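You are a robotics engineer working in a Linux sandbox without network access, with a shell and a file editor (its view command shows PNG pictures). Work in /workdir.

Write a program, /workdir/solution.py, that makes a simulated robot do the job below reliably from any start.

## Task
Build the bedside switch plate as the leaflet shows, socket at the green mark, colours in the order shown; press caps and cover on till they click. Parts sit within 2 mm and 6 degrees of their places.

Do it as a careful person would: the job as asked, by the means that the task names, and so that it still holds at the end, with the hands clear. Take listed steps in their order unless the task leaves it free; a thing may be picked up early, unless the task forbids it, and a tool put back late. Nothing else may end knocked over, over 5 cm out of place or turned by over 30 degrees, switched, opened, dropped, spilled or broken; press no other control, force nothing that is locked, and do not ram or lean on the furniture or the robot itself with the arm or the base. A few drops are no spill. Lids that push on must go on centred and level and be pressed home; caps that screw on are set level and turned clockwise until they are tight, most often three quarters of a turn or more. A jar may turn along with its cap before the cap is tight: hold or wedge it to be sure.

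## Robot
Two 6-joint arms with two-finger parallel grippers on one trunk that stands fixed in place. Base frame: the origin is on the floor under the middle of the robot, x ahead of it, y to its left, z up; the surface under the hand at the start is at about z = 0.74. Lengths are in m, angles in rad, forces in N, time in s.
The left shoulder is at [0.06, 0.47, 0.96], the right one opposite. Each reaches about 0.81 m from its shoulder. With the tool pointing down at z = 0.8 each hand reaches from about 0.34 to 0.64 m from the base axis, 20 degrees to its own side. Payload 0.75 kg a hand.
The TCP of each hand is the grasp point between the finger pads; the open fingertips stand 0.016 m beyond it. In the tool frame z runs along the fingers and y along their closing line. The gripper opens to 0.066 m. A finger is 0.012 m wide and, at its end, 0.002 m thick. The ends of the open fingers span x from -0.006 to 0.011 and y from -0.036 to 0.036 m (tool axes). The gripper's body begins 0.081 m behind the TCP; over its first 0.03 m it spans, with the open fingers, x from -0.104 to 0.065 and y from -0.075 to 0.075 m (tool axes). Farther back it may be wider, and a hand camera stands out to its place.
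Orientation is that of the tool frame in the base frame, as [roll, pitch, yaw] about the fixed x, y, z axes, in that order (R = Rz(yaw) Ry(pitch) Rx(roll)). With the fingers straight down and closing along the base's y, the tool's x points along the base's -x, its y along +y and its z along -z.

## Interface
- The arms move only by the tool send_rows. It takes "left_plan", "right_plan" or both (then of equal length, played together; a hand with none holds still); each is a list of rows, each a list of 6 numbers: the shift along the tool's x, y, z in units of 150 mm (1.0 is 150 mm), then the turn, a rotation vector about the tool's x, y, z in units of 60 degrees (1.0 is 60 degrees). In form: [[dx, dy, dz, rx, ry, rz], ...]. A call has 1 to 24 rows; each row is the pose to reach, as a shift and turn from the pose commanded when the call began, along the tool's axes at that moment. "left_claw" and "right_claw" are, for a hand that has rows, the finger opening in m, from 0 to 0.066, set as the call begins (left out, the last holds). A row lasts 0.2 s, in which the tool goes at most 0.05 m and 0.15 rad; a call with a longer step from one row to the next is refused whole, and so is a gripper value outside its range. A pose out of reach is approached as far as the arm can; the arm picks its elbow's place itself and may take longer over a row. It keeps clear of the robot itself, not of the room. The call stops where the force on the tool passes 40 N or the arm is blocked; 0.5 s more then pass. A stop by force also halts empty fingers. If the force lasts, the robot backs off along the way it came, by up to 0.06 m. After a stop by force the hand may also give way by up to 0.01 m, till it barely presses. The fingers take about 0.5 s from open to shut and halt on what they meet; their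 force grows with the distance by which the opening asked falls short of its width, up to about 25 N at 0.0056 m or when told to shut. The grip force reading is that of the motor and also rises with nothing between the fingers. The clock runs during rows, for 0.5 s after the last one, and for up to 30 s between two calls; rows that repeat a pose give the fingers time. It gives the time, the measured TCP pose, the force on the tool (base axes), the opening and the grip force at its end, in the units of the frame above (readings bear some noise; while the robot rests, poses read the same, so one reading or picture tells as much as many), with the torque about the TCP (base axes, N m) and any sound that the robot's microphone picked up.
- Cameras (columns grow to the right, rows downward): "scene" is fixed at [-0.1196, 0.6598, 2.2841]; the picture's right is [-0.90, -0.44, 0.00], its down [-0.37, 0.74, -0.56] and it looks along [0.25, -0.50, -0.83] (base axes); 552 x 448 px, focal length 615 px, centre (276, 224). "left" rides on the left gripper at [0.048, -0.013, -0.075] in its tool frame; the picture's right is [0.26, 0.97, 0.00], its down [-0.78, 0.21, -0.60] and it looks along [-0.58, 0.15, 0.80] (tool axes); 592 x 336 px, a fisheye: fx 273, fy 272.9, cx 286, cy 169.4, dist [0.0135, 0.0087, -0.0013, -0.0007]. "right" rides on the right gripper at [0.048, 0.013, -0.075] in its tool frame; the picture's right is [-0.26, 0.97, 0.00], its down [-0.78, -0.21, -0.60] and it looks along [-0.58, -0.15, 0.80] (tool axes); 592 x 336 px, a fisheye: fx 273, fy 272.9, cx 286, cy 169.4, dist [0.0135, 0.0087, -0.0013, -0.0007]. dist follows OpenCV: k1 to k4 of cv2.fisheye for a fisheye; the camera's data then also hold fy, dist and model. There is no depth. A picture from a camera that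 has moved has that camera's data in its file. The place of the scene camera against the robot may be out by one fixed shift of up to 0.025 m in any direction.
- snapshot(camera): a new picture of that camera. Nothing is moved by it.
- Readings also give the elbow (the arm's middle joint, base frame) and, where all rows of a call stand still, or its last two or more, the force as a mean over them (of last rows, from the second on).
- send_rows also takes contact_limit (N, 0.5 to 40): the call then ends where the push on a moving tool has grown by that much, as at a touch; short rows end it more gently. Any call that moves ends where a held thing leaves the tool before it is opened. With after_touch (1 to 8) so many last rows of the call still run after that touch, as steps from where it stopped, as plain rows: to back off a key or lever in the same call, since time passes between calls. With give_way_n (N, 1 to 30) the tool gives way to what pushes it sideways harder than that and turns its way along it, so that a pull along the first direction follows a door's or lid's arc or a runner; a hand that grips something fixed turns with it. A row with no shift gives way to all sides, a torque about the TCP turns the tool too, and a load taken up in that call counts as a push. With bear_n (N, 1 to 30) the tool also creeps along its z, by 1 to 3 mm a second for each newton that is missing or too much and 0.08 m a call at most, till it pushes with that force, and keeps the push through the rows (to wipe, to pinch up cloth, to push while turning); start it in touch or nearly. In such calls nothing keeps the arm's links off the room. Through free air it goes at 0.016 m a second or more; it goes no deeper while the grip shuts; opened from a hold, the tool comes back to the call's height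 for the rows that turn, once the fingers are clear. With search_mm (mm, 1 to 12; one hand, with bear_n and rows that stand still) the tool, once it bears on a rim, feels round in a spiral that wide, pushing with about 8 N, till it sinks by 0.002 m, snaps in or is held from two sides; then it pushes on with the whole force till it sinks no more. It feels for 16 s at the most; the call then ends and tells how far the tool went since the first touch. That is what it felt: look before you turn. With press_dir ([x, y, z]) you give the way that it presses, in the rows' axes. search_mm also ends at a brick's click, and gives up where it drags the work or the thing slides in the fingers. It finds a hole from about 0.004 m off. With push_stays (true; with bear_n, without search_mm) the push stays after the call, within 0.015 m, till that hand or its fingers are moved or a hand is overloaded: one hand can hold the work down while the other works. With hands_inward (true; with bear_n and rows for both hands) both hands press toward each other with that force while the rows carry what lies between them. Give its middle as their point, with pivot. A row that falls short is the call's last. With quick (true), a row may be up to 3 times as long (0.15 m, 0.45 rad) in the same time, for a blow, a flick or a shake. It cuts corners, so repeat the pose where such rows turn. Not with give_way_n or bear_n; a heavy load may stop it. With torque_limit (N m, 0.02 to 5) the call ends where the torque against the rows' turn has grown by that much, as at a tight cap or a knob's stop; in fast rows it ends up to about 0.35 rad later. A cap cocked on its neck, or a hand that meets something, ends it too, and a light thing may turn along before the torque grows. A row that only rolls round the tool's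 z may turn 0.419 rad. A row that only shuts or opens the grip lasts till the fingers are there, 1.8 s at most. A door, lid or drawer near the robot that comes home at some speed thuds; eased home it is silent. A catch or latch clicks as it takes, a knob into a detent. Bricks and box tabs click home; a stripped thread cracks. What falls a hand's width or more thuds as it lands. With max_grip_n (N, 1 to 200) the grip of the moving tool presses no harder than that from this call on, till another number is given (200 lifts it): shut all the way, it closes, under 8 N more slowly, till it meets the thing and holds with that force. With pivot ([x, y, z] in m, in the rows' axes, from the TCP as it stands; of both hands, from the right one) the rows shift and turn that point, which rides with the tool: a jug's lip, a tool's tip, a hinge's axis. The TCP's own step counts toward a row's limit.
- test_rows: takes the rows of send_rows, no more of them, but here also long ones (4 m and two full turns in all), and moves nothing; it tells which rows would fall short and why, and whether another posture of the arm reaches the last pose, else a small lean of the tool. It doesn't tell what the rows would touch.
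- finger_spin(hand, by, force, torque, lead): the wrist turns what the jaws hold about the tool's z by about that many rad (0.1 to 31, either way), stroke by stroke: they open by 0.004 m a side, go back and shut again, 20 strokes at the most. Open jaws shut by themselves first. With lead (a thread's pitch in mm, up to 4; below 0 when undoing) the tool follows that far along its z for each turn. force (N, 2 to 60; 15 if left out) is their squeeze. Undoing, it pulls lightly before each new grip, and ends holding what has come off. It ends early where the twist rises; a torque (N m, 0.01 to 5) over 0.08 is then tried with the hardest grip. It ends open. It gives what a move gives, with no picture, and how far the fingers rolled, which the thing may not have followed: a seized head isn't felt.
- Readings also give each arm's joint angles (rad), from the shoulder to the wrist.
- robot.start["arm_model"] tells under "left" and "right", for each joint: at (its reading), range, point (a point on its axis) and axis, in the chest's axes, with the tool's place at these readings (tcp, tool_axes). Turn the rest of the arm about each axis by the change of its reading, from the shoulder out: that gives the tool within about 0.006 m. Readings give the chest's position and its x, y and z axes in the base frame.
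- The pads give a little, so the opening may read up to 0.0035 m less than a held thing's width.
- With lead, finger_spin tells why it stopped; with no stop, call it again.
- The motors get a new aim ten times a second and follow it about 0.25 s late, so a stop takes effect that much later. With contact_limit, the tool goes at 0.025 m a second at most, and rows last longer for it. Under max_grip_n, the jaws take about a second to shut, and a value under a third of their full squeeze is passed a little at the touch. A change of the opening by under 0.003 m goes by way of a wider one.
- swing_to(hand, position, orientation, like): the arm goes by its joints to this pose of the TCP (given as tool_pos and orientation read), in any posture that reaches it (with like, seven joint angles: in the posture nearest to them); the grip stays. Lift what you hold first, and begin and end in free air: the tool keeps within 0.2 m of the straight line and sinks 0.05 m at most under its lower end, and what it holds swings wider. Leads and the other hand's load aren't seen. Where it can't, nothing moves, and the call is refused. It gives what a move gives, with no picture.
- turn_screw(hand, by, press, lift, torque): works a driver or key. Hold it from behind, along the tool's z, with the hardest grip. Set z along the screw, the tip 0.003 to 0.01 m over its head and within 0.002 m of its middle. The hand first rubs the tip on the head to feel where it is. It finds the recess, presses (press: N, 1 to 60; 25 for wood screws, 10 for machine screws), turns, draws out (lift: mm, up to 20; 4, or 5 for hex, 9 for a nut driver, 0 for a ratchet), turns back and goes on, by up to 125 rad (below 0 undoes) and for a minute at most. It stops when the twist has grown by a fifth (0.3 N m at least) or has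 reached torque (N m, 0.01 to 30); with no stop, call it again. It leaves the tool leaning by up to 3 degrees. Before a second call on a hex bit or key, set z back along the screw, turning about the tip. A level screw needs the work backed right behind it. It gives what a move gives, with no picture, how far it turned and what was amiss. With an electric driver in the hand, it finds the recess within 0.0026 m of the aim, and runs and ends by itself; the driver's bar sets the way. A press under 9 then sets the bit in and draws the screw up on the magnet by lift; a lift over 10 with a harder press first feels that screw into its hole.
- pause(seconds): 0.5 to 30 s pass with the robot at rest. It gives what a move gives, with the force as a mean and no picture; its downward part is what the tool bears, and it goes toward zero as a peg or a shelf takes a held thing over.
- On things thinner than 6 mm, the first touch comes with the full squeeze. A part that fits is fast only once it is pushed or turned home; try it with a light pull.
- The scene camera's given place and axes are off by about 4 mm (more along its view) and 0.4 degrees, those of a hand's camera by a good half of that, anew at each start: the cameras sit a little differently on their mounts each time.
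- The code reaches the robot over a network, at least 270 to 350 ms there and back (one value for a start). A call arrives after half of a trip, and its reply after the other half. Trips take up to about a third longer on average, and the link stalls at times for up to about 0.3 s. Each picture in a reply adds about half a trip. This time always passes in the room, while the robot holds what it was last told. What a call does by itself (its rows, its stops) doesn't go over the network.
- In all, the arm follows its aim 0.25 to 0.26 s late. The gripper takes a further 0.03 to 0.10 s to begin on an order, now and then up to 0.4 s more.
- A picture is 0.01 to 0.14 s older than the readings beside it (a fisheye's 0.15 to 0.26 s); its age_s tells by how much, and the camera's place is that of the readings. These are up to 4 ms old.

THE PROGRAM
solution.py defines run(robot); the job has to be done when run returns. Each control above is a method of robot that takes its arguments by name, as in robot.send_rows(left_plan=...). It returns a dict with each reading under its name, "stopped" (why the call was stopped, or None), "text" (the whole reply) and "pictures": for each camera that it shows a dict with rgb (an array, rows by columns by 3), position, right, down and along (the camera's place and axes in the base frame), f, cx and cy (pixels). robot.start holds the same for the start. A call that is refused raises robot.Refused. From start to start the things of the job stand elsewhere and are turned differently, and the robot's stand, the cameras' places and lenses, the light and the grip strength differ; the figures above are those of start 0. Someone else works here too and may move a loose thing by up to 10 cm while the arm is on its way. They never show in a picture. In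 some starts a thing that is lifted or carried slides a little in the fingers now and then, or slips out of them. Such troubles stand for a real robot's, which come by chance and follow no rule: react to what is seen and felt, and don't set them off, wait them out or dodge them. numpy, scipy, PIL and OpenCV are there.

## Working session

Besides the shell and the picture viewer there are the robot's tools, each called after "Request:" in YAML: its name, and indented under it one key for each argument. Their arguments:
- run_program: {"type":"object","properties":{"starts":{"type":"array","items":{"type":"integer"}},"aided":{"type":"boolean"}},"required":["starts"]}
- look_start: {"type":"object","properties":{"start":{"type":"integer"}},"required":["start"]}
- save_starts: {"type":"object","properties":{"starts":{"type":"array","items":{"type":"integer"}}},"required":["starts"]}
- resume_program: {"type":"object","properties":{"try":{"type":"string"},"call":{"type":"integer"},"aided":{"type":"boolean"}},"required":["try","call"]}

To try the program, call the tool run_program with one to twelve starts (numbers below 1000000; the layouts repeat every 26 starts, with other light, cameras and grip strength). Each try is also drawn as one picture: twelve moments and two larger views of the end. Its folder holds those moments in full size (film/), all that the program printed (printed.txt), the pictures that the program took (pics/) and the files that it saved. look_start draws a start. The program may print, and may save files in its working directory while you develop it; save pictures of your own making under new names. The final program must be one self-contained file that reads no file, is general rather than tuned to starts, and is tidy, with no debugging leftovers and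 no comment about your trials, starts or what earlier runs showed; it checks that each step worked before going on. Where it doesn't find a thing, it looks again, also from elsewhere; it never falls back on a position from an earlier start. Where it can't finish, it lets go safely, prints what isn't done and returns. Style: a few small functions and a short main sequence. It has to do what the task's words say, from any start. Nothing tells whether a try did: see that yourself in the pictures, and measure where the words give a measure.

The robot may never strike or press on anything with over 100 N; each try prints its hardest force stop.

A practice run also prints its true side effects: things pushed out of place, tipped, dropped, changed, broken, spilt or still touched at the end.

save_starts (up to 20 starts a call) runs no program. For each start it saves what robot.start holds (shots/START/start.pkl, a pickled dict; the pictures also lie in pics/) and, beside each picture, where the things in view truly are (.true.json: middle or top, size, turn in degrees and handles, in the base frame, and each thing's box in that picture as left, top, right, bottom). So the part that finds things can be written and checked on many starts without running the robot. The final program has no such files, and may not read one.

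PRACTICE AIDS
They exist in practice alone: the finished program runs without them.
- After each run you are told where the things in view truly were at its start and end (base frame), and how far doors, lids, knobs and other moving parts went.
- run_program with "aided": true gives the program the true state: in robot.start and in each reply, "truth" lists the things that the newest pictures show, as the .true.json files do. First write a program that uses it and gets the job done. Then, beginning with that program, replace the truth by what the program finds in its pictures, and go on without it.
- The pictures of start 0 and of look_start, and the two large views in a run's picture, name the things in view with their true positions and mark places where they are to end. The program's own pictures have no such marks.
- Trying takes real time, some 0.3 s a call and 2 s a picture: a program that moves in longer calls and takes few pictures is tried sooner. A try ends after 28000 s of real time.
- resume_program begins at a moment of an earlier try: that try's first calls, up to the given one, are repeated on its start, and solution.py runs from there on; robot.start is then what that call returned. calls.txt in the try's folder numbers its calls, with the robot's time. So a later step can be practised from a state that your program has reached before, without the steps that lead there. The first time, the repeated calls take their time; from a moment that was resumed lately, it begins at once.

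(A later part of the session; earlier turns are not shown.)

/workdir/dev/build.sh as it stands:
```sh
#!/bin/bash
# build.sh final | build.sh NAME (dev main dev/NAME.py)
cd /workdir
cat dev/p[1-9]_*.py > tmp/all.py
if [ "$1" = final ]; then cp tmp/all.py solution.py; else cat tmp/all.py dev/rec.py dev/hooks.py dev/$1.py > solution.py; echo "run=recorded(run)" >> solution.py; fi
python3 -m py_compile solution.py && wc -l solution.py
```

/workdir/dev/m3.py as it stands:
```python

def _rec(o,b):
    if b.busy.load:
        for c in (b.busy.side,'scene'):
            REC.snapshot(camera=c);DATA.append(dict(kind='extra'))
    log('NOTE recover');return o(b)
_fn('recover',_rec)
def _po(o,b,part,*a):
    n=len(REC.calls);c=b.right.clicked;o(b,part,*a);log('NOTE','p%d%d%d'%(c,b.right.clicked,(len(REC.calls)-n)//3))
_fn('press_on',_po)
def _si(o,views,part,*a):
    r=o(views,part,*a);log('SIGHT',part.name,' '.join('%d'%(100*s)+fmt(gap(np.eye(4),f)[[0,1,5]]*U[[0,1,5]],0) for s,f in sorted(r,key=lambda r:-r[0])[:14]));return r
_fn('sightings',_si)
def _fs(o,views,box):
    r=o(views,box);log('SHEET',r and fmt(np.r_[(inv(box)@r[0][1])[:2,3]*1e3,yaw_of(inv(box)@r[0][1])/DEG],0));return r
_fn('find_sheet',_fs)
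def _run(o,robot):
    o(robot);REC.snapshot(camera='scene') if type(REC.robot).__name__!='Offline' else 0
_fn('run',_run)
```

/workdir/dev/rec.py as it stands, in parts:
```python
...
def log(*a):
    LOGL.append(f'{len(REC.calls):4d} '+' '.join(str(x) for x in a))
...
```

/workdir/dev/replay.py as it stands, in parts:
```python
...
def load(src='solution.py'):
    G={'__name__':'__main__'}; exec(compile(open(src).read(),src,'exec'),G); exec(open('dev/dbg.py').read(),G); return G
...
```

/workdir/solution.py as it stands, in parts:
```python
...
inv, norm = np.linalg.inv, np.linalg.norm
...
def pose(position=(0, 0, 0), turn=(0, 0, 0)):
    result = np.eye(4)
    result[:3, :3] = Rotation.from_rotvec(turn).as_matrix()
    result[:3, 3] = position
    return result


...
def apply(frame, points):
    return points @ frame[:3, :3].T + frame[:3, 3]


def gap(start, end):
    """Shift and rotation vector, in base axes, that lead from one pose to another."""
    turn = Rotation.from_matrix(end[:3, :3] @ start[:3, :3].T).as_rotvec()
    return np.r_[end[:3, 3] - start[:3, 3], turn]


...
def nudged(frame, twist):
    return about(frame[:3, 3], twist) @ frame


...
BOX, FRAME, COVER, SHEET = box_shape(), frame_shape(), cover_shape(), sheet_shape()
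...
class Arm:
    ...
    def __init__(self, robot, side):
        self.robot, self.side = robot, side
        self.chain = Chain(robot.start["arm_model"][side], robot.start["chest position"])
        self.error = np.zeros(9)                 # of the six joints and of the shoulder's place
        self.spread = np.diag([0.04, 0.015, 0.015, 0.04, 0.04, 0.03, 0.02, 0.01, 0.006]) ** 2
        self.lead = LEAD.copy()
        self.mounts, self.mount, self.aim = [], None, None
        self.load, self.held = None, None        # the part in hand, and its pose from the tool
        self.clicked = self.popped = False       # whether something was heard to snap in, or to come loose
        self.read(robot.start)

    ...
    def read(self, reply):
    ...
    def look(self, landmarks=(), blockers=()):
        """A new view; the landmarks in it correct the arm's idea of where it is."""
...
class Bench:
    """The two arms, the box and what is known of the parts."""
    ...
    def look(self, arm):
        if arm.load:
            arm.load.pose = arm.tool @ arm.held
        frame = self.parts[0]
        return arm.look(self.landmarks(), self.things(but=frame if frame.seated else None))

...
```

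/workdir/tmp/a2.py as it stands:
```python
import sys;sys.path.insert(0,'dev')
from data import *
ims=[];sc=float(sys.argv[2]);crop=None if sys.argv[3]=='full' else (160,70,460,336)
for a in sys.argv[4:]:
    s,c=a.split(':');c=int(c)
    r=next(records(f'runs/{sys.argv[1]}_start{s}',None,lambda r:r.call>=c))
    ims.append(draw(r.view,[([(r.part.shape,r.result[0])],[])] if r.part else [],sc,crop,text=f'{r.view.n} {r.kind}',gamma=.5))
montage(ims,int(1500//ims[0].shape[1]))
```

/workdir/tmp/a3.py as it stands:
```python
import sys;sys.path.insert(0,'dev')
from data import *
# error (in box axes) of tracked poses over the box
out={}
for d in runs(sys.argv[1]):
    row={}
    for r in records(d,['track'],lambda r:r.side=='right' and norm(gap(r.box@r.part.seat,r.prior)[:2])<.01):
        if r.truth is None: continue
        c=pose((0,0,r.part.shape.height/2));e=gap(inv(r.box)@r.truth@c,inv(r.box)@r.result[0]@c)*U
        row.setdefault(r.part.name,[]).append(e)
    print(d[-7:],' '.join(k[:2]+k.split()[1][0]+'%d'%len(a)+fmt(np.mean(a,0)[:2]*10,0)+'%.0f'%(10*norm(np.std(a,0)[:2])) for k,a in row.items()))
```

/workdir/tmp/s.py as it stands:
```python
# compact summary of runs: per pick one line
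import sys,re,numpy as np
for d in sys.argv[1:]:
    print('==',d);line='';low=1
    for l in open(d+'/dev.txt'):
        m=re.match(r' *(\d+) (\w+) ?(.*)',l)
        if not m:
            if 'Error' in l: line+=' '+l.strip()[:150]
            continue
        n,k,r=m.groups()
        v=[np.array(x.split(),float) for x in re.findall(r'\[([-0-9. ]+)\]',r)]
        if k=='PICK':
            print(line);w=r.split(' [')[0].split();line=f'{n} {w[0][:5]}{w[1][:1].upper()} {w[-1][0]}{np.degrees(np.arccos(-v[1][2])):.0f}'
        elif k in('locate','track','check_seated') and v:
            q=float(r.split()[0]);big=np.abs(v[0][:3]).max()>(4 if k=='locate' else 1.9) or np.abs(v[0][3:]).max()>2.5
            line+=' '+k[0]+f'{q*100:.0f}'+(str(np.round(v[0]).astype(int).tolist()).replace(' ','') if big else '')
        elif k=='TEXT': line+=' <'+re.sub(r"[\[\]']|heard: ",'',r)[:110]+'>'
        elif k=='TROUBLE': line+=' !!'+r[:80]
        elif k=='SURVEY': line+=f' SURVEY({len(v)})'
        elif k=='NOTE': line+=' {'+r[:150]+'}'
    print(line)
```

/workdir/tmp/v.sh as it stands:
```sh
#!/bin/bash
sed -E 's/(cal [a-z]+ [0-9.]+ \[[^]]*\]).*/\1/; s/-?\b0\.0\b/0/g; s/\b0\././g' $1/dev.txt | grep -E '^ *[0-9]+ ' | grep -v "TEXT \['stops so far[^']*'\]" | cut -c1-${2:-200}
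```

Request:
run_program:
  starts: [58,61,62,66,64,81]
  aided: true

```text
start 58: the program ran to its end; ended at 1018 s after 529 calls; force stops 0; side effects: none; picture: runs/017_start58/film.png
truly, at the start (base frame, m): grid frame middle [0.306, -0.027, 0.754], turned -96.0 degrees; wide socket module middle [0.575, 0.078, 0.757], turned -75.0 degrees; pilot lamp module middle [0.515, -0.003, 0.757], turned -84.0 degrees; switch module middle [0.432, 0.023, 0.757], turned -102.0 degrees; switch module middle [0.411, 0.082, 0.757], turned -124.0 degrees; switch module middle [0.502, 0.097, 0.757], turned -74.0 degrees; switch module middle [0.393, 0.168, 0.757], turned -76.0 degrees; switch module middle [0.471, 0.175, 0.757], turned -117.0 degrees; socket face middle [0.499, -0.485, 0.746], turned -88.0 degrees; orange lens middle [0.457, -0.435, 0.746], turned -95.0 degrees; red rocker middle [0.428, -0.56, 0.746], turned -104.0 degrees; black rocker middle [0.5, -0.393, 0.746], turned -90.0 degrees; white rocker middle [0.396, -0.495, 0.746], turned -85.0 degrees; blue rocker middle [0.638, -0.476, 0.746], turned -107.0 degrees; black rocker middle [0.425, -0.39, 0.746], turned -94.0 degrees; cover plate middle [0.323, -0.345, 0.757], turned -91.0 degrees
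truly, at the end (base frame, m): pilot lamp module middle [0.485, -0.268, 0.79], turned -90.0 degrees; switch module middle [0.486, -0.246, 0.79], turned -90.0 degrees; socket face middle [0.486, -0.123, 0.805], turned -90.0 degrees; orange lens middle [0.485, -0.268, 0.805], turned -90.0 degrees; red rocker middle [0.486, -0.157, 0.805], turned -91.0 degrees; black rocker middle [0.485, -0.179, 0.805], turned -90.0 degrees; white rocker middle [0.485, -0.201, 0.805], turned -90.0 degrees; blue rocker middle [0.485, -0.224, 0.805], turned -90.0 degrees; black rocker middle [0.486, -0.246, 0.805], turned -90.0 degrees; cover plate middle [0.485, -0.19, 0.802], turned -90.0 degrees; blue dispenser pump head middle [0.405, 0.32, 0.896], slid to -0.0 (shut 0.0, open 0.011); blue dispenser pump middle [0.405, 0.325, 0.811], turned -90.0 degrees; brass thumb nut middle [0.295, 0.32, 0.747], turned 90.0 degrees; frame rest middle [0.323, -0.345, 0.746], turned -91.0 degrees; black dispenser pump head middle [0.475, 0.32, 0.896], slid to -0.0 (shut 0.0, open 0.011); brass thumb nut middle [0.295, 0.39, 0.747], turned 90.0 degrees
truly, parts that move: blue dispenser pump head slides from 0 (shut) to 11 (open) mm: -0 at the start, -0 to -0 on the way, -0 at the end; black dispenser pump head slides from 0 (shut) to 11 (open) mm: -0 at the start, -0 to -0 on the way, -0 at the end

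start 61: the program ran to its end; ended at 786 s after 304 calls; force stops 0; side effects: none; picture: runs/017_start61/film.png
truly, at the start (base frame, m): grid frame middle [0.302, -0.027, 0.754], turned -83.0 degrees; wide socket module middle [0.627, -0.011, 0.757], turned -116.0 degrees; pilot lamp module middle [0.547, -0.009, 0.757], turned -83.0 degrees; switch module middle [0.424, -0.003, 0.757], turned -85.0 degrees; switch module middle [0.424, 0.076, 0.757], turned -66.0 degrees; switch module middle [0.432, 0.168, 0.757], turned -121.0 degrees; switch module middle [0.311, 0.147, 0.757], turned -74.0 degrees; switch module middle [0.63, 0.14, 0.757], turned -102.0 degrees; socket face middle [0.515, -0.473, 0.746], turned -67.0 degrees; orange lens middle [0.405, -0.465, 0.746], turned -79.0 degrees; red rocker middle [0.449, -0.562, 0.746], turned -76.0 degrees; black rocker middle [0.542, -0.409, 0.746], turned -95.0 degrees; white rocker middle [0.27, -0.496, 0.746], turned -92.0 degrees; blue rocker middle [0.382, -0.529, 0.746], turned -120.0 degrees; black rocker middle [0.437, -0.361, 0.746], turned -103.0 degrees; cover plate middle [0.308, -0.321, 0.757], turned -88.0 degrees
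truly, at the end (base frame, m): grid frame middle [0.485, -0.19, 0.794], turned -90.0 degrees; wide socket module middle [0.486, -0.122, 0.79], turned -90.0 degrees; pilot lamp module middle [0.546, -0.007, 0.757], turned -82.0 degrees; switch module middle [0.424, -0.003, 0.757], turned -85.0 degrees; switch module middle [0.424, 0.076, 0.757], turned -66.0 degrees; switch module middle [0.432, 0.168, 0.757], turned -121.0 degrees; switch module middle [0.311, 0.147, 0.757], turned -74.0 degrees; switch module middle [0.714, 0.115, 0.757], turned -102.0 degrees; socket face middle [0.515, -0.473, 0.746], turned -67.0 degrees; orange lens middle [0.405, -0.465, 0.746], turned -79.0 degrees; red rocker middle [0.449, -0.562, 0.746], turned -76.0 degrees; black rocker middle [0.542, -0.409, 0.746], turned -95.0 degrees; white rocker middle [0.27, -0.496, 0.746], turned -92.0 degrees; blue rocker middle [0.382, -0.529, 0.746], turned -120.0 degrees; black rocker middle [0.437, -0.361, 0.746], turned -103.0 degrees; cover plate middle [0.308, -0.321, 0.757], turned -88.0 degrees
Not fitted: switch module, switch module, switch module, switch module, switch module, lamp module, socket face, red rocker, black rocker, white rocker, blue rocker, black rocker, orange lens, cover plate (no hand reaches it).

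start 62: the program ran to its end; ended at 1245 s after 605 calls; force stops 0; side effects: none; picture: runs/017_start62/film.png
truly, at the start (base frame, m): grid frame middle [0.306, -0.079, 0.754], turned -80.0 degrees; wide socket module middle [0.524, 0.079, 0.757], turned -96.0 degrees; pilot lamp module middle [0.456, 0.057, 0.757], turned -101.0 degrees; switch module middle [0.443, 0.008, 0.757], turned -78.0 degrees; switch module middle [0.37, 0.075, 0.757], turned -111.0 degrees; switch module middle [0.303, 0.071, 0.757], turned -94.0 degrees; switch module middle [0.419, 0.193, 0.757], turned -92.0 degrees; switch module middle [0.61, 0.043, 0.757], turned -120.0 degrees; socket face middle [0.5, -0.458, 0.746], turned -98.0 degrees; orange lens middle [0.427, -0.433, 0.746], turned -83.0 degrees; red rocker middle [0.413, -0.496, 0.746], turned -119.0 degrees; black rocker middle [0.504, -0.368, 0.746], turned -98.0 degrees; white rocker middle [0.323, -0.505, 0.746], turned -90.0 degrees; blue rocker middle [0.597, -0.567, 0.746], turned -84.0 degrees; black rocker middle [0.406, -0.39, 0.746], turned -89.0 degrees; cover plate middle [0.302, -0.339, 0.757], turned -87.0 degrees
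truly, at the end (base frame, m): grid frame middle [0.484, -0.19, 0.794], turned -90.0 degrees; wide socket module middle [0.484, -0.123, 0.79], turned -90.0 degrees; pilot lamp module middle [0.484, -0.267, 0.79], turned -90.0 degrees; switch module middle [0.484, -0.223, 0.79], turned -90.0 degrees; switch module middle [0.566, -0.189, 0.762], turned -97.0 degrees; switch module middle [0.568, -0.154, 0.751], turned 85.0 degrees; switch module middle [0.484, -0.156, 0.79], turned -90.0 degrees; socket face middle [0.484, -0.123, 0.805], turned -90.0 degrees; orange lens middle [0.484, -0.267, 0.805], turned -90.0 degrees; red rocker middle [0.484, -0.156, 0.805], turned -90.0 degrees; black rocker middle [0.484, -0.245, 0.805], turned -90.0 degrees; white rocker middle [0.581, -0.191, 0.762], turned -97.0 degrees; blue rocker middle [0.484, -0.223, 0.805], turned -90.0 degrees; cover plate middle [0.558, -0.196, 0.795], turned -93.0 degrees; blue dispenser pump middle [0.405, 0.325, 0.811], turned -90.0 degrees; brass thumb nut middle [0.295, 0.32, 0.747], turned 90.0 degrees
Not fitted: cover plate (the fingers did not close on it).

start 66: the program ran to its end; ended at 1028 s after 569 calls; force stops 0; side effects: none; picture: runs/017_start66/film.png
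truly, at the start (base frame, m): grid frame middle [0.308, -0.034, 0.754], turned -101.0 degrees; wide socket module middle [0.627, 0.075, 0.757], turned -91.0 degrees; pilot lamp module middle [0.596, -0.016, 0.757], turned -76.0 degrees; switch module middle [0.514, 0.061, 0.757], turned -95.0 degrees; switch module middle [0.434, -0.008, 0.757], turned -99.0 degrees; switch module middle [0.413, 0.117, 0.757], turned -70.0 degrees; switch module middle [0.324, 0.151, 0.757], turned -125.0 degrees; switch module middle [0.415, 0.179, 0.757], turned -48.0 degrees; socket face middle [0.517, -0.477, 0.746], turned -89.0 degrees; orange lens middle [0.412, -0.432, 0.746], turned -85.0 degrees; red rocker middle [0.432, -0.514, 0.746], turned -78.0 degrees; black rocker middle [0.492, -0.364, 0.746], turned -79.0 degrees; white rocker middle [0.299, -0.477, 0.746], turned -116.0 degrees; blue rocker middle [0.602, -0.556, 0.746], turned -75.0 degrees; black rocker middle [0.418, -0.369, 0.746], turned -78.0 degrees; cover plate middle [0.304, -0.314, 0.757], turned -94.0 degrees
truly, at the end (base frame, m): grid frame middle [0.485, -0.19, 0.794], turned -90.0 degrees; switch module middle [0.486, -0.245, 0.79], turned -90.0 degrees; socket face middle [0.486, -0.122, 0.805], turned -91.0 degrees; orange lens middle [0.486, -0.268, 0.805], turned -90.0 degrees; red rocker middle [0.486, -0.156, 0.805], turned -90.0 degrees; black rocker middle [0.485, -0.178, 0.805], turned -89.0 degrees; white rocker middle [0.485, -0.2, 0.805], turned -91.0 degrees; blue rocker middle [0.486, -0.223, 0.805], turned -90.0 degrees; black rocker middle [0.486, -0.245, 0.805], turned -90.0 degrees; cover plate middle [0.485, -0.19, 0.802], turned -90.0 degrees; blue dispenser pump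 head middle [0.405, 0.32, 0.896], slid to -0.0 (shut 0.0, open 0.011); blue dispenser pump middle [0.405, 0.325, 0.811], turned -90.0 degrees; frame rest middle [0.304, -0.314, 0.746], turned -94.0 degrees; black dispenser pump head middle [0.475, 0.32, 0.896], slid to -0.0 (shut 0.0, open 0.011); black dispenser pump middle [0.475, 0.325, 0.811], turned -90.0 degrees; pump rack middle [0.475, 0.325, 0.798], turned -90.0 degrees
truly, parts that move: blue dispenser pump head slides from 0 (shut) to 11 (open) mm: -0 at the start, -0 to -0 on the way, -0 at the end; black dispenser pump head slides from 0 (shut) to 11 (open) mm: -0 at the start, -0 to -0 on the way, -0 at the end

start 64: the program ran to its end; ended at 1094 s after 591 calls; force stops 0; side effects: none; picture: runs/017_start64/film.png
truly, at the start (base frame, m): grid frame middle [0.357, -0.061, 0.754], turned -78.0 degrees; wide socket module middle [0.552, 0.085, 0.757], turned -76.0 degrees; pilot lamp module middle [0.573, -0.004, 0.757], turned -105.0 degrees; switch module middle [0.474, 0.016, 0.757], turned -99.0 degrees; switch module middle [0.475, 0.077, 0.757], turned -106.0 degrees; switch module middle [0.49, 0.176, 0.757], turned -107.0 degrees; switch module middle [0.317, 0.135, 0.757], turned -62.0 degrees; switch module middle [0.556, 0.164, 0.757], turned -109.0 degrees; socket face middle [0.658, -0.367, 0.746], turned -102.0 degrees; orange lens middle [0.524, -0.464, 0.746], turned -87.0 degrees; red rocker middle [0.434, -0.54, 0.746], turned -98.0 degrees; black rocker middle [0.549, -0.423, 0.746], turned -87.0 degrees; white rocker middle [0.313, -0.494, 0.746], turned -57.0 degrees; blue rocker middle [0.621, -0.469, 0.746], turned -107.0 degrees; black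 rocker middle [0.477, -0.392, 0.746], turned -112.0 degrees; cover plate middle [0.368, -0.322, 0.757], turned -92.0 degrees
truly, at the end (base frame, m): grid frame middle [0.536, -0.189, 0.794], turned -90.0 degrees; pilot lamp module middle [0.536, -0.268, 0.79], turned -90.0 degrees; switch module middle [0.535, -0.223, 0.79], turned -90.0 degrees; switch module middle [0.536, -0.245, 0.79], turned -90.0 degrees; socket face middle [0.535, -0.123, 0.805], turned -90.0 degrees; orange lens middle [0.536, -0.268, 0.805], turned -90.0 degrees; red rocker middle [0.536, -0.156, 0.805], turned -90.0 degrees; black rocker middle [0.536, -0.178, 0.805], turned -90.0 degrees; white rocker middle [0.535, -0.2, 0.805], turned -90.0 degrees; blue rocker middle [0.535, -0.223, 0.805], turned -90.0 degrees; black rocker middle [0.536, -0.245, 0.805], turned -90.0 degrees; cover plate middle [0.535, -0.19, 0.802], turned -90.0 degrees; blue dispenser pump head middle [0.455, 0.32, 0.896], slid to -0.0 (shut 0.0, open 0.011); blue dispenser pump middle [0.455, 0.325, 0.811], turned -90.0 degrees; brass thumb nut middle [0.345, 0.32, 0.747], turned 90.0 degrees; frame rest middle [0.368, -0.322, 0.746], turned -92.0 degrees
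truly, parts that move: blue dispenser pump head slides from 0 (shut) to 11 (open) mm: -0 at the start, -0 to -0 on the way, -0 at the end

start 81: the program ran to its end; ended at 1005 s after 523 calls; force stops 0; side effects: none; picture: runs/017_start81/film.png
truly, at the start (base frame, m): grid frame middle [0.348, -0.03, 0.754], turned -83.0 degrees; wide socket module middle [0.647, 0.037, 0.757], turned -100.0 degrees; pilot lamp module middle [0.566, 0.025, 0.757], turned -66.0 degrees; switch module middle [0.473, 0.023, 0.757], turned -97.0 degrees; switch module middle [0.575, 0.09, 0.757], turned -104.0 degrees; switch module middle [0.491, 0.117, 0.757], turned -64.0 degrees; switch module middle [0.419, 0.164, 0.757], turned -90.0 degrees; switch module middle [0.541, 0.182, 0.757], turned -88.0 degrees; socket face middle [0.551, -0.466, 0.746], turned -67.0 degrees; orange lens middle [0.449, -0.444, 0.746], turned -81.0 degrees; red rocker middle [0.417, -0.543, 0.746], turned -86.0 degrees; black rocker middle [0.563, -0.372, 0.746], turned -86.0 degrees; white rocker middle [0.333, -0.483, 0.746], turned -83.0 degrees; blue rocker middle [0.516, -0.572, 0.746], turned -110.0 degrees; black rocker middle [0.449, -0.403, 0.746], turned -90.0 degrees; cover plate middle [0.34, -0.329, 0.757], turned -93.0 degrees
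truly, at the end (base frame, m): grid frame middle [0.535, -0.19, 0.794], turned -90.0 degrees; wide socket module middle [0.536, -0.123, 0.79], turned -90.0 degrees; pilot lamp module middle [0.536, -0.267, 0.79], turned -90.0 degrees; switch module middle [0.536, -0.223, 0.79], turned -90.0 degrees; switch module middle [0.536, -0.245, 0.79], turned -90.0 degrees; socket face middle [0.536, -0.123, 0.805], turned -90.0 degrees; orange lens middle [0.536, -0.267, 0.805], turned -90.0 degrees; red rocker middle [0.535, -0.156, 0.805], turned -90.0 degrees; black rocker middle [0.535, -0.178, 0.805], turned -90.0 degrees; white rocker middle [0.535, -0.2, 0.805], turned -90.0 degrees; blue rocker middle [0.536, -0.223, 0.805], turned -90.0 degrees; black rocker middle [0.536, -0.245, 0.805], turned -90.0 degrees; cover plate middle [0.535, -0.19, 0.802], turned -90.0 degrees; blue dispenser pump head middle [0.455, 0.32, 0.896], slid to -0.0 (shut 0.0, open 0.011); blue dispenser pump middle [0.455, 0.325, 0.811], turned -90.0 degrees; frame rest middle [0.34, -0.329, 0.746], turned -93.0 degrees
truly, parts that move: blue dispenser pump head slides from 0 (shut) to 11 (open) mm: -0 at the start, -0 to -0 on the way, -0 at the end
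```

```bash
cd /workdir; python3 tmp/s.py runs/017_start62 | cut -c1-420 | head -40; python3 tmp/s.py runs/017_start{58,64,66,81} | grep -E '==|!!|pop|(t[0-9]+.*){7}|p0[01][2-9]|cover|grid' | cut -c1-260
```

```text
== runs/017_start62
 SURVEY(8) SURVEY(16)
59 gridF r0 l88 l86 t85 t87 t90 t90 c93
80 sockeM l15 l68 l61 t56 t53
95 sockeM r0 l70 l67 t74 t70 t67 t67 c83
117 switcM l35 l76 l71 t72 t70
132 switcM r0 l77[5,2,0,0,1,-2] l80 t75 t74 t74 t74 c79
154 switcM l5 l77 l73 t75 t75
169 switcM r0 l81 l79 t73 t74 t76 t76 c77
191 switcM r12 l72 l69 t74[-4,0,0,0,0,0] t81 t80 t81 c73
212 switcM r12 l76[0,-1,1,0,1,3] l75 t80[-3,0,-1,0,-1,0] t81 t81 t81 t79 t77 t80 t76 c73
243 switcM r12 l76 l67 t76[-3,-1,1,-1,0,0] t78 t79 t80 c74
264 lampM l0 l69 l77 t76 t75
279 lampM r0 l75 l75 t71 t77 t75 t78 t74 t78 t76 t77 c84
311 sockeF r0 l74 l70 t69 t68[0,0,-3,-1,1,0] t72 t71 <snap> {p011}
332 redR r0 l85 l79 t73 t76 t75 t78 <snap> {p011}
353 blackR r0 l67 l72 t78 t82 t77 t77 <snap> {p011}
374 whiteR r0 l90 l88 t87 t88 t92 t92 <snap> {p011}
395 blueR r10 l89 l82 t80 t81
409 blueR r0 l88 l85 t84 t91 t90 t90 <snap> {p011}
430 blackR r0 l72 l71 t72 t70 t78 t79 <snap> {p011}
451 orangL r0 l86 l86 t91 t93 t89 t85 <snap> {p011}
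472 coverP r0 l87 l89 t91 t86 t85 t75 t74[0,0,1,1,-3,0] t75 <pop> {p005} !!it did not click {recover} SURVEY(1)
521 coverP r4 !!it is not where it was seen l36[0,-3,-4,-8,2,2] {recover} SURVEY(1)
534 coverP r7 l72 l82 !!the fingers did not close on it {recover} SURVEY(1)
551 coverP r3 !!it is not where it was seen l35[4,-5,6,9,2,2] {recover} SURVEY(1)
564 coverP r6 l73 l83 !!the fingers did not close on it {recover} SURVEY(1)
581 coverP r3 l45[-3,-10,-6,-4,1,1] !!it is not where it was seen l40 {recover} SURVEY(1)
596 coverP r20 l80 l81 !!the fingers did not close on it
== runs/017_start58
59 gridF r0 l89 l86 t85 t87[0,0,-8,-1,0,0] t90 t88 c91
302 lampM r0 l77 l81 t74 t77 t75 t75 t77 t77 t75 t76 c79
474 orangL r0 l89 l88 t88 t92 t92 t90 t93 t88 t89 t95 <snap> {p011}
505 coverP r0 l84 l88 t93 t79 t76 t79 <snap> {p011}
== runs/017_start64
59 gridF r0 l91 l88 t87 t90 t91 t92 c92
80 sockeM l20 !!it is not where it was seen l38[-4,48,0,0,0,74] {recover} SURVEY(15)
91 sockeM l35 l72 l70 t36[3,1,-1,-1,0,1] !!it is not seen in the hand {recover} t31
111 sockeM l41 l75[6,3,0,0,0,12] !!out of the left arm's reach {recover}
204 switcM r0 l79 l78 t78 t78 t79 t75 t77 t79 t78 t74 c77
291 switcM r0 l81 l82 t81 t76 t77 t76 t75 t78 t75 t76 c79
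562 coverP r0 l83 l87 t92 t86 t84 t78 t81[0,0,1,2,-3,0] t78 <snap> {p011}
== runs/017_start66
59 gridF r0 l83 l79 t80 t81 t85 t85 t85 t84 c86
200 switcM r0 l67 l71 t67 t68 t70 t69 t70 t72 t71 t69 c73
284 switcM r0 l71 l71 t65 t71 t70 t63 t70 t70 t69 t69 t69 t72 t69 t71 c76
545 coverP r0 l80 l86 t84 t82 t73 t72 <snap> {p011}
== runs/017_start81
59 gridF r0 l91 l91 t91 t89 t92 t89 t91 t94 c92[0,1,2,0,0,0]
363 redR r0 l85 l76 t73 t77 t78 t78 t79 t79 t80 t81 <snap> {p111}
499 coverP r0 l88 l89 t93 t89 t90 t81 <snap> {p011}
```

```bash
cd /workdir && tmp/v.sh runs/017_start62 130 | grep -v ' cal ' | awk '$1>=472 && $1<=500'; tmp/v.sh runs/017_start64 130 | grep -v ' cal ' | awk '$1>=568 && $1<=590';  python3 tmp/a2.py 017 1.25 full 62:486 62:489 62:491 62:513
```

```text
 472 move r [478.5 -263.1 851.6] miss [.2 -.4 -1.1 -.3 0 -.2] F [-1 -0 -8] o14.4
 472 NOTE p011
 472 PICK cover plate right [292 -332 753 0 0 -89] z [-.004 .006 -1.000] 21.200000000000003
 473 move r [258.5 -330.1 824.4] miss [3.7 1.7 5.6 .8 -.9 -.3] F [10 6 -6] o65.8
 474 locate .87 [.5 -1.4 0 .3 -.3 0]
 475 move r [256.8 -330.3 789.3] miss [.7 .7 1.5 .3 -.5 0] F [3 0 6] o29.8
 476 locate .89 [-.4 -.1 .1 -.1 0 -.2]
 477 move r [256.7 -329.7 769.4] miss [.7 .4 .9 .1 -.2 0] F [4 0 7] o29.8
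 479 move r [257.1 -329.5 782.0] miss [2.1 .9 2.4 .1 -.5 -.1] F [-2 -2 -11] o21.0
 480 track .91 [-.6 -1.0 -.1 -.1 -.2 0]
 481 move r [452.0 -184.7 868.1] miss [-2.7 -1.2 -3.8 -.4 .6 .5] F [-3 -3 4] o21.0
 482 track .86 [.4 .1 .4 -.2 -.1 -.1]
 483 move r [451.8 -184.4 849.6] miss [.6 .4 -.4 -.1 0 -.1] F [4 2 5] o21.0
 484 track .85 [.1 0 .1 -.2 0 0]
 485 move r [451.7 -184.4 841.6] miss [-.3 .1 -1.5 -.1 -.1 0] F [4 2 6] o21.0
 486 track .75 [0 .1 0 -.1 0 0]
 487 move r [451.6 -184.4 831.1] miss [.3 1.2 4.0 .3 -.3 -.2] F [2 3 7] o21.0
 488 move r [451.6 -184.4 849.6] miss [-2.3 -.5 -9.9 -.6 .8 -.1] F [1 1 -9] o21.0
 489 track .74 [.3 .1 1.2 1.3 -2.6 -.2]
 490 move r [451.8 -184.9 841.2] miss [-.9 .4 -1.7 -.3 .4 .1] F [17 12 -4] o21.0
 491 track .75 [-.3 -.1 -.4 .1 -.1 .1]
 492 move r [452.0 -185.2 831.1] miss [-.6 .9 -1.2 .2 .2 0] F [3 3 5] o21.0
 493 move r [451.4 -184.3 829.9] miss [.1 .3 -.3 .1 .1 -.1] F [13 8 2] o21.0
 495 move r [452.2 -184.4 862.1] miss [-1.4 .1 -3.7 .1 .4 .3] F [-1 1 -9] o30.0
 496 move r [481.5 -185.5 845.6] miss [1.1 2.0 4.0 .2 -.3 0] F [11 6 3] o61.9
 497 move r [481.5 -185.5 814.6] miss [6.3 .9 16.4 1.1 -2.0 -.2] F [6 4 21] o61.5
 498 move r [481.5 -185.5 847.6] miss [2.7 -1.1 -.2 .1 -.4 -.2] F [3 -2 -10] o62.7
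 499 move r [481.5 -185.5 845.6] miss [1.2 -1.7 .4 0 -.2 .2] F [10 4 5] o62.8
 500 move r [481.5 -185.5 809.6] miss [7.0 2.1 20.3 1.1 -2.2 -.5] F [2 -0 23] o61.3
 569 move r [325.4 -308.9 781.0] miss [1.6 1.8 2.0 .4 -.3 .3] F [0 0 -12] o21.3
 570 track .92 [.1 -.2 -.4 0 0 -.1]
 571 move r [496.2 -176.2 868.8] miss [-2.6 .8 -2.9 -.4 .2 .4] F [-2 -1 2] o21.3
 572 track .86 [0 -.2 .1 .1 0 0]
 573 move r [496.5 -176.2 850.7] miss [.8 -.2 -.6 -.1 0 .2] F [4 2 4] o21.3
 574 track .84 [.1 0 0 -.4 -.1 0]
 575 move r [496.3 -176.3 842.8] miss [-.9 2.3 .5 .1 .1 .1] F [10 6 2] o21.3
 576 track .78 [-.2 -.4 .4 -.1 0 0]
 577 move r [496.6 -176.4 831.7] miss [-.5 1.4 3.8 .4 -.3 .2] F [5 5 8] o21.3
 578 move r [496.6 -176.4 850.2] miss [-.7 -1.0 -5.2 -.2 .6 .1] F [3 3 -6] o21.3
 579 track .81 [.3 .4 1.1 1.8 -3.2 -.1]
 580 move r [496.7 -177.1 842.2] miss [-1.5 .5 -1.5 0 .1 .1] F [16 10 -3] o21.3
 581 track .78 [-.1 .3 0 -.1 .1 .1]
 582 move r [496.3 -177.1 831.7] miss [.3 -.9 0 -.2 -.1 -.2] F [2 2 5] o21.3
 583 move r [496.6 -178.0 831.7] miss [0 0 0 0 0 0] F [-10 -6 -1] o21.3
 585 move r [499.7 -178.0 864.8] miss [-.9 -1.3 -5.8 -.3 .7 -.2] F [-1 2 -8] o30.2
 586 move r [526.4 -175.9 845.6] miss [-.1 -.2 -1.0 -.1 .2 -.1] F [23 15 -3] o62.1
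 587 TEXT ['heard: snap']
 587 move r [526.4 -175.9 814.6] miss [2.3 0 10.1 .2 -.3 0] F [13 8 18] o62.9
 588 move r [526.4 -175.9 847.6] miss [-1.8 1.8 -1.4 .1 .3 -.2] F [1 1 -8] o62.1
 588 NOTE p011
 589 move r [417.6 -386.2 876.6] miss [1.0 .7 6.0 -.1 -.9 .3] F [15 5 -2] o65.9
 590 move r [418.5 -385.5 952.6] miss [-.9 .2 2.0 .3 -.3 .2] F [0 1 -10] o65.9
```

View /workdir/tmp/a.png

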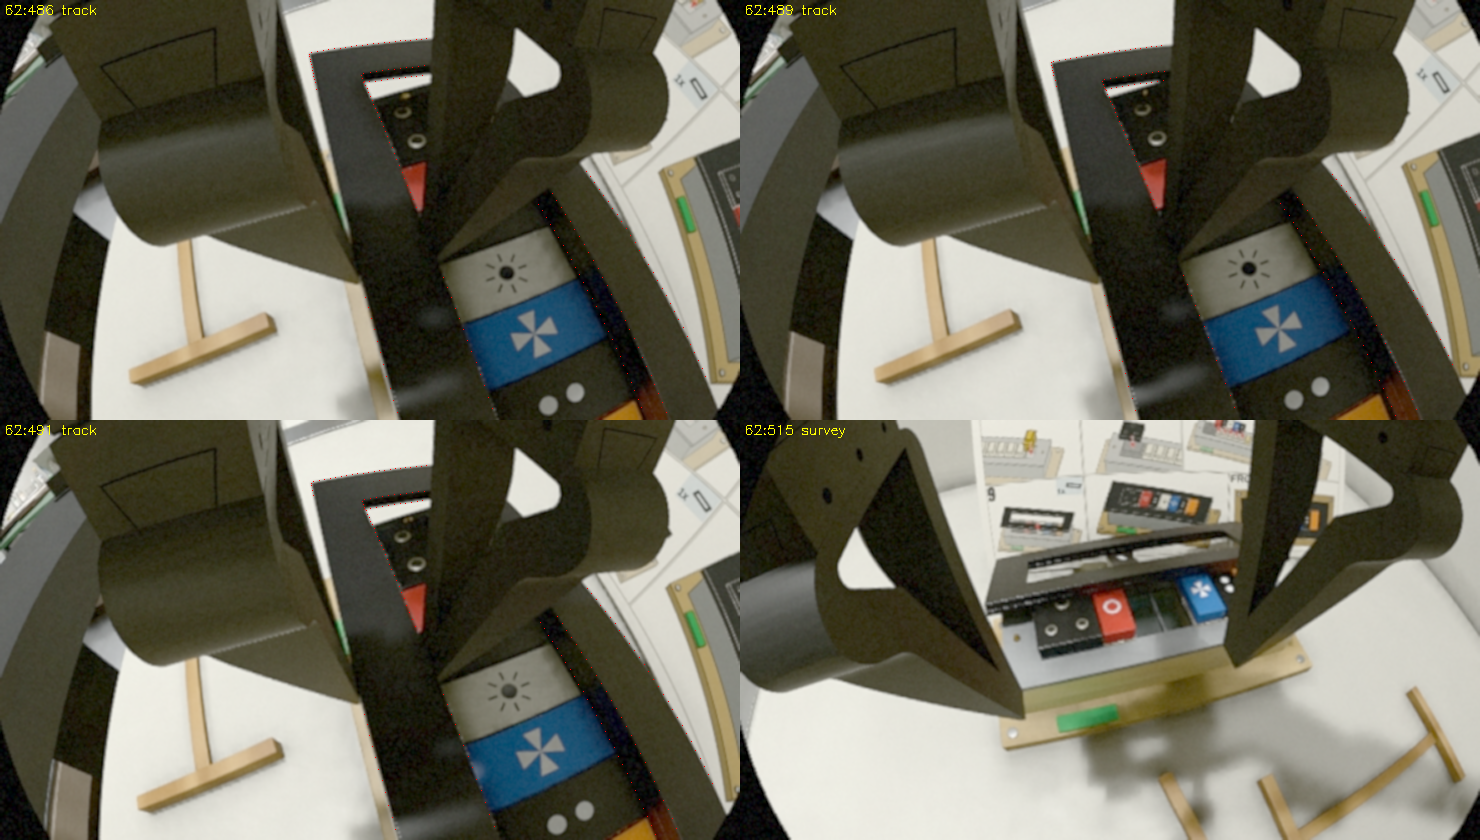

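```bash
cd /workdir && tmp/v.sh runs/017_start62 130 | grep -v ' cal ' | awk '$1>=501 && $1<=516'; python3 - <<'EOF'
import pickle
for d,rg in (('017_start62',range(479,516)),('017_start64',range(574,589))):
  st,calls=pickle.load(open(f'runs/{d}/log.pkl','rb'))
  for i in rg:
    r=calls[i-1][2]
    t=[t for t in r.get('truth') or [] if t['name']=='cover plate']
    if t and calls[i-1][0]=='snapshot': print(i,{k:v for k,v in t[0].items() if k in('centre','yaw','tilt','foot_top_z')},[(t['name'][:4],t['centre'][:2]) for t in r['truth'] if t['name'] in('socket face','orange lens')])
EOF
python3 tmp/a3.py '017*' | sed 's/.*\(orl.*\)/\1/'
```

```text
 501 TEXT ['heard: pop']
 501 move r [481.5 -185.5 847.6] miss [-3.1 1.5 .2 0 .2 .3] F [-2 -2 -8] o61.9
 502 move r [484.2 -115.6 845.6] miss [-3.0 -.1 -1.7 -.2 .4 .2] F [-19 -17 -2] o61.9
 503 move r [484.2 -115.6 809.6] miss [4.0 3.1 17.4 1.0 -1.5 0] F [2 4 20] o61.6
 504 move r [484.2 -115.6 847.6] miss [-.2 1.0 1.2 0 .3 0] F [-5 -3 -8] o61.9
 505 move r [478.8 -255.4 845.6] miss [-.8 .7 -.9 -.1 .1 -.1] F [16 9 -4] o61.9
 506 move r [478.8 -255.4 809.6] miss [6.1 1.2 16.0 .7 -2.0 -.3] F [1 1 22] o61.6
 507 move r [478.8 -255.4 847.6] miss [.7 1.4 1.9 .2 -.4 .2] F [-1 -2 -10] o61.9
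 508 move r [481.5 -185.5 845.6] miss [-1.0 -1.6 -1.8 -.1 .2 0] F [-16 -11 -1] o61.9
 509 move r [481.5 -185.5 806.6] miss [1.7 -.4 8.8 .1 -.5 -.2] F [4 1 19] o62.5
 510 move r [481.5 -185.5 847.6] miss [1.2 .1 .6 0 -.3 0] F [-1 -2 -8] o61.9
 510 NOTE p005
 510 TROUBLE it did not click
 510 NOTE recover
 512 move r [482.8 -185.1 884.6] miss [0 -.2 -4.6 -.2 .6 .1] F [-3 -2 -9] o66.0
 514 move r [386.1 -134.5 921.6] miss [-1.0 -.3 -3.0 0 .5 0] F [13 12 -1] o66.0
 516 move r [382.3 -234.4 921.6] miss [1.0 .2 2.1 -.1 -.3 0] F [12 9 1] o66.0
480 {'centre': [0.304, -0.338, 0.772], 'yaw': -87.0, 'tilt': 1, 'foot_top_z': [0.766, 0.777]} [('sock', [0.486, -0.123]), ('oran', [0.486, -0.267])]
482 {'centre': [0.485, -0.19, 0.845], 'yaw': -89.0, 'tilt': 11, 'foot_top_z': [0.831, 0.859]} [('sock', [0.486, -0.123]), ('oran', [0.486, -0.267])]
484 {'centre': [0.488, -0.189, 0.83], 'yaw': -90.0, 'tilt': 10, 'foot_top_z': [0.816, 0.843]} [('sock', [0.486, -0.123]), ('oran', [0.486, -0.267])]
486 {'centre': [0.486, -0.189, 0.821], 'yaw': -90.0, 'tilt': 10, 'foot_top_z': [0.808, 0.834]} [('sock', [0.486, -0.123]), ('oran', [0.486, -0.267])]
489 {'centre': [0.484, -0.19, 0.822], 'yaw': -90.0, 'tilt': 10, 'foot_top_z': [0.803, 0.84]} [('sock', [0.484, -0.123]), ('oran', [0.486, -0.267])]
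491 {'centre': [0.485, -0.189, 0.82], 'yaw': -90.0, 'tilt': 10, 'foot_top_z': [0.807, 0.833]} [('sock', [0.484, -0.123]), ('oran', [0.486, -0.267])]
515 {'centre': [0.537, -0.19, 0.805], 'yaw': -90.0, 'tilt': 21, 'foot_top_z': [0.784, 0.826]} [('sock', [0.484, -0.123]), ('oran', [0.484, -0.267])]
574 {'centre': [0.538, -0.189, 0.83], 'yaw': -90.0, 'tilt': 10, 'foot_top_z': [0.817, 0.843]} [('sock', [0.536, -0.122]), ('oran', [0.535, -0.268])]
576 {'centre': [0.535, -0.186, 0.824], 'yaw': -90.0, 'tilt': 10, 'foot_top_z': [0.81, 0.837]} [('sock', [0.536, -0.122]), ('oran', [0.535, -0.268])]
579 {'centre': [0.536, -0.19, 0.826], 'yaw': -89.0, 'tilt': 9, 'foot_top_z': [0.808, 0.845]} [('sock', [0.535, -0.123]), ('oran', [0.535, -0.268])]
581 {'centre': [0.535, -0.188, 0.821], 'yaw': -90.0, 'tilt': 10, 'foot_top_z': [0.808, 0.835]} [('sock', [0.535, -0.123]), ('oran', [0.535, -0.268])]
orl7[-6 -13]6 cop3[-1 -17]13
start61 grf3[5 3]4 som5[8 -2]4
orl3[1 -11]9 cop5[7 -5]5
orl3[7 -10]6 cop5[14 -5]4
orl3[7 -12]2 cop3[-1 -15]13
orl3[5 -10]3 cop3[17 -7]6
```

```bash
cd /workdir && ls dev; cat dev/m2.py 2>/dev/null | head -50; cat dev/replay.py | head -70
```

```text
build.sh
bundle.py
data.py
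dbg.py
e1.py
e2.py
e3.py
e4.py
e5.py
ed.py
hooks.py
kin.py
lib0.py
m1.py
m2.py
m3.py
p1_base.py
p2_shapes.py
p3_view.py
p4_arm.py
p5_find.py
p6_job.py
rec.py
replay.py
vis0.py
def find_box(arm,stations):
    for station in stations:
        arm.move(station,step=0.04)
        view=arm.look()
        for guess in view.candidates(BOX,(0.48,-0.19),0.25,3,3*MM):
            seen,match=view.fit(BOX,guess,doubt(10,3),starts=200)
            c=view.colour(apply(seen,GREEN_MARK.mean(1)[None]*MM))
            if match>0.42 and c[1]>1.1*max(c[0],c[2]): return view,seen
    raise Trouble('no box')
def truth(robot,name,z,key=None):
    T=[t for t in robot.start['truth'] if t['name']==name]
    t=min(T,key=key) if key else T[0]
    return pose((*t['centre'][:2],TABLE_Z+z*MM),(0,0,t['yaw']*DEG))
def up(p,mm): return shift(z=mm)@p
def travel(arm,target,h,**k):
    z=TABLE_Z+(h+16.6)*MM
    way=[up(p,(z-p[2,3])/MM) for p in (arm.tool,target) if p[2,3]<z]
    arm.move(*way,target,**k)
def pick(arm,marks,shape,at,hold,width,extra=9):
    travel(arm,up(at@hold,55),90,opening=66)
    for h,s in ((18,8),(0,1.5)):
        v=arm.look(marks);new,m=v.fit(shape,at,doubt((s,s,1),(.4,.4,s/2)),starts=150);log('locate %.2f'%m,fmt(gap(at,new)*U));at=new
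        arm.move(up(at@hold,h),opening=width+extra,step=.012,free=h>0)
    arm.fingers(0);log('grip',arm.opening,arm.reply[arm.side+'_grasp_force'])
    g=gap(inv(hold),inv(arm.tool)@at);arm.held=nudged(inv(hold),g*(1,0,1,1,1,0))
    arm.move(up(arm.tool,15),step=.012);track(arm,marks,shape)
def track(arm,marks,shape,bl=[]):
    v=arm.look(marks,blockers=[(shape,arm.tool@arm.held)]+bl);T=arm.tool
    new,m=v.fit(shape,T@arm.held,doubt((1.5,.6,1.5),(1.5,3,1.5),T),centre=(T@TIPS)[:3,3])
    log('track %.2f'%m,fmt(gap(arm.held,inv(T)@new)*U));arm.held=inv(T)@new
def bring(arm,marks,shape,seat,entry,h,bl=[]):
    travel(arm,up(seat@inv(arm.held),entry+22),h);track(arm,marks,shape,bl)
    arm.move(up(seat@inv(arm.held),entry+9),step=.01);track(arm,marks,shape,bl)
    arm.settle(up(seat@inv(arm.held),entry+4));track(arm,marks,shape,bl)
def lower(arm,marks,shape,seat,entry,bl=[]):
    for i in range(4):
        T=seat@inv(arm.held)
        arm.move(up(T,entry-7),step=.003,free=False)
        z=(arm.tool[2,3]-T[2,3])/MM;log('lower',z,entry);track(arm,marks,shape,bl)
        if z<entry-2.5: break
        arm.move(up(T,entry+9));arm.settle(up(seat@inv(arm.held),entry+4));track(arm,marks,shape,bl)
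    print(i,round(z-entry,1),end=' | ')
    arm.move(up(arm.tool,-z-4),step=.005,free=False);track(arm,marks,shape,bl)
def check(arm,marks,shape,seat,o):
    arm.fingers(o);arm.move(up(arm.tool,30),step=.012);arm.fingers(66)
    v=arm.look(marks,blockers=[(shape,seat)]);new,m=v.fit(shape,seat,doubt((1,1,2),1));log('check %.2f'%m,fmt(gap(np.eye(4),inv(seat)@new)*U))
def run(robot):
    L,R=Arm(robot,'left'),Arm(robot,'right')
    L.anchor();R.anchor()
    L.move(grip(260,250,960,np.pi),step=0.04)
# usage: from replay import *; G=replay('runs/008_start0')  -> globals of the program, with VIEWS, LOGL
import os; os.environ['OMP_NUM_THREADS']='1'; os.environ['OPENBLAS_NUM_THREADS']='1'
import pickle,glob,cv2,numpy as np,sys,json
from scipy.spatial.transform import Rotation
os.system('rm -f /workdir/tmp/a.png')
class End(BaseException): pass
class Offline:
    offline=True
    class Refused(Exception): pass
    def __init__(s,d,fake,upto):
        s.start,s.log=pickle.load(open(d+'/log.pkl','rb')); s.d=d; s.i=0; s.fake=fake; s.last=dict(s.start); s.pics=dict(s.start['pictures']); s.aim={}
        s.files=sorted((f for f in glob.glob(d+'/pics/*.png') if '/000_' not in f),key=lambda f:int(f.split('/')[-1].split('_')[0]))
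        if upto: s.log=s.log[:upto]
    def sync(s):
        while s.i<len(s.log) and s.log[s.i][0]!='snapshot': s.last=dict(s.log[s.i][2]); s.i+=1
        return s.last
    def __getattr__(s,name):
        def call(**kw):
            for sd in ('left','right'):
                if kw.get('hand')==sd and name=='swing_to': s.aim[sd]=(np.array(kw['position']),Rotation.from_euler('xyz',kw['orientation']))
                if sd+'_plan' in kw:
                    p,R=s.aim[sd]; r=np.array(kw[sd+'_plan'][-1]); s.aim[sd]=(p+R.apply(r[:3]*.15),R*Rotation.from_rotvec(r[3:]*np.pi/3))
            if s.i<len(s.log) and s.log[s.i][0]==name:
                r=s.log[s.i][2]; s.i+=1
                for c,p in r['pictures'].items(): p['rgb']=cv2.imread(s.files.pop(0))[:,:,::-1].copy()
                if name!='snapshot': s.last=dict(r)
                return r
            if s.i<len(s.log) and name!='snapshot': return dict(s.last,stopped=None)
            if not s.fake: raise End(f'end at {s.i}/{len(s.log)}')
            s.log=[]
            if name=='snapshot':
                c=kw['camera']; p=dict(s.pics[c]); R=Rotation.from_euler('xyz',s.last[c+'_orientation'])*Rotation.from_euler('xyz',s.start[c+'_orientation']).inv()
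                p['position']=R.apply(np.subtract(p['position'],s.start[c+'_tool_pos']))+s.last[c+'_tool_pos']
                for k in ('right','down','along'): p[k]=R.apply(p[k])
                return {'pictures':{c:p},'text':''}
            for sd,(p,R) in s.aim.items(): s.last[sd+'_tool_pos']=p; s.last[sd+'_orientation']=R.as_euler('xyz')
            return dict(s.last)
        return call
def load(src='solution.py'):
    G={'__name__':'__main__'}; exec(compile(open(src).read(),src,'exec'),G); exec(open('dev/dbg.py').read(),G); return G
def replay(d,fake=False,upto=None,src='solution.py',G=None):
    G=G or load(src)
    try: G['run'](Offline(d,fake,upto))
    except End as e: print(d,e)
    return G
def show(G,views,nc=3,sc=1.0,crop=None,fn='/workdir/tmp/a.png',sel=slice(-3,None),gamma=.7):
    ims=[]
    for v in views:
        fits=getattr(v,'fits',[])[sel]
        groups=[([(sh,v.camera@np.linalg.inv(f[2])@p) for sh,p in f[0]],[(sh,v.camera@np.linalg.inv(f[2])@p) for sh,p in f[1]]) for f in fits]
        ims.append(G['draw'](v,groups,sc,crop,text=f'{v.n} '+' '.join('%.2f'%f[3] for f in fits),gamma=gamma))
    G['montage'](ims,nc,fn)
```

```bash
cd /workdir && cat > dev/mkres.py <<'EOF'
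# mkres.py RUN CALL BODY.py -> solution.py that restores the bench at that (snapshot) call and runs body(bench)
import sys,pickle,base64,os,numpy as np
from scipy.spatial.transform import Rotation
run,call,body=sys.argv[1],int(sys.argv[2]),sys.argv[3]
D=pickle.load(open(f'runs/{run}/data.pkl','rb'));st,calls=pickle.load(open(f'runs/{run}/log.pkl','rb'))
D=[d for d in D if d.get('call',1e9)<=call];S={'parts':D[-1]['parts'],'box':D[-1]['box'],'model':st['arm_model'],'next':[c[:2] for c in calls[call:call+40]]}
S['stand']=[next((d['parts'][i][0] for d in D if d['parts'][i][0] is not None),None) for i in range(16)]
for sd in('left','right'):
    d=[d for d in D if d['side']==sd][-1]
    for n,k,r in calls[:call]:
        if n=='swing_to' and k['hand']==sd: p,R=np.array(k['position']),Rotation.from_euler('xyz',k['orientation'])
        if sd+'_plan' in k: w=np.array(k[sd+'_plan'][-1]);p,R=p+R.apply(w[:3]*.15),R*Rotation.from_rotvec(w[3:]*np.pi/3)
    S[sd]=(d['error'],np.linalg.inv(d['tool'])@d['camera'],p,R.as_rotvec())
S['load']=(D[-1]['part'],np.linalg.inv(D[-1]['tool'])@D[-1]['result'][0]) if D[-1]['kind']=='track' else None
open('dev/_r.py','w').write(open('dev/m3.py').read()+f'''
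import base64
S=pickle.loads(base64.b64decode({base64.b64encode(pickle.dumps(S))!r}))
def run(robot):
    robot.start=dict(robot.start,arm_model=S['model'],**{{k:v for k,v in robot.pause(seconds=.5).items() if k!='pictures'}})
    b=Bench(robot);b.box=S['box'];b.fixed=[(BOX,b.box)];b.busy=b.right
    for p,(a,s),st in zip(b.parts,S['parts'],S['stand']): p.pose,p.seated,p.stand=a,s,st
    for arm in(b.left,b.right):
        arm.error,mount,p,r=S[arm.side];arm.aim=pose(p,r);arm.spread=np.diag(np.repeat([.002,.003,.001],3))**2
    arm=b.right;arm.look();arm.mounts=[gap(arm.mount if not arm.mounts else nudged(arm.mount,-arm.mounts[0]),mount)]*12
    if S['load']: arm.load,arm.held=b.parts[S['load'][0]],S['load'][1]
    body(b)
def peek(names=('cover plate',),cam='right'):
    r=REC.snapshot(camera=cam);DATA.append(dict(kind='extra'))
    log('PEEK',[(t['name'][:5],t['centre'],t.get('yaw'),t.get('tilt'),t.get('foot_top_z')) for t in r.get('truth') or [] if t['name'] in names])
'''+open(body).read())
os.system('dev/build.sh _r')
EOF
cat > tmp/b1.py <<'EOF'
def body(b):
    for i,(n,k) in enumerate(S['next'][:22]):
        if n=='snapshot': continue
        getattr(REC,n)(**k)
        if 481+i>=487: log('call',481+i);peek(('cover plate','white rocker'))
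EOF
python3 dev/mkres.py 017_start62 480 tmp/b1.py; sed -n '479,482p' runs/017_start62/calls.txt | cut -c1-100
```

```text
1356 solution.py
479 895.7 s send_rows
480 896.0 s snapshot
481 901.9 s send_rows
482 902.3 s snapshot
```

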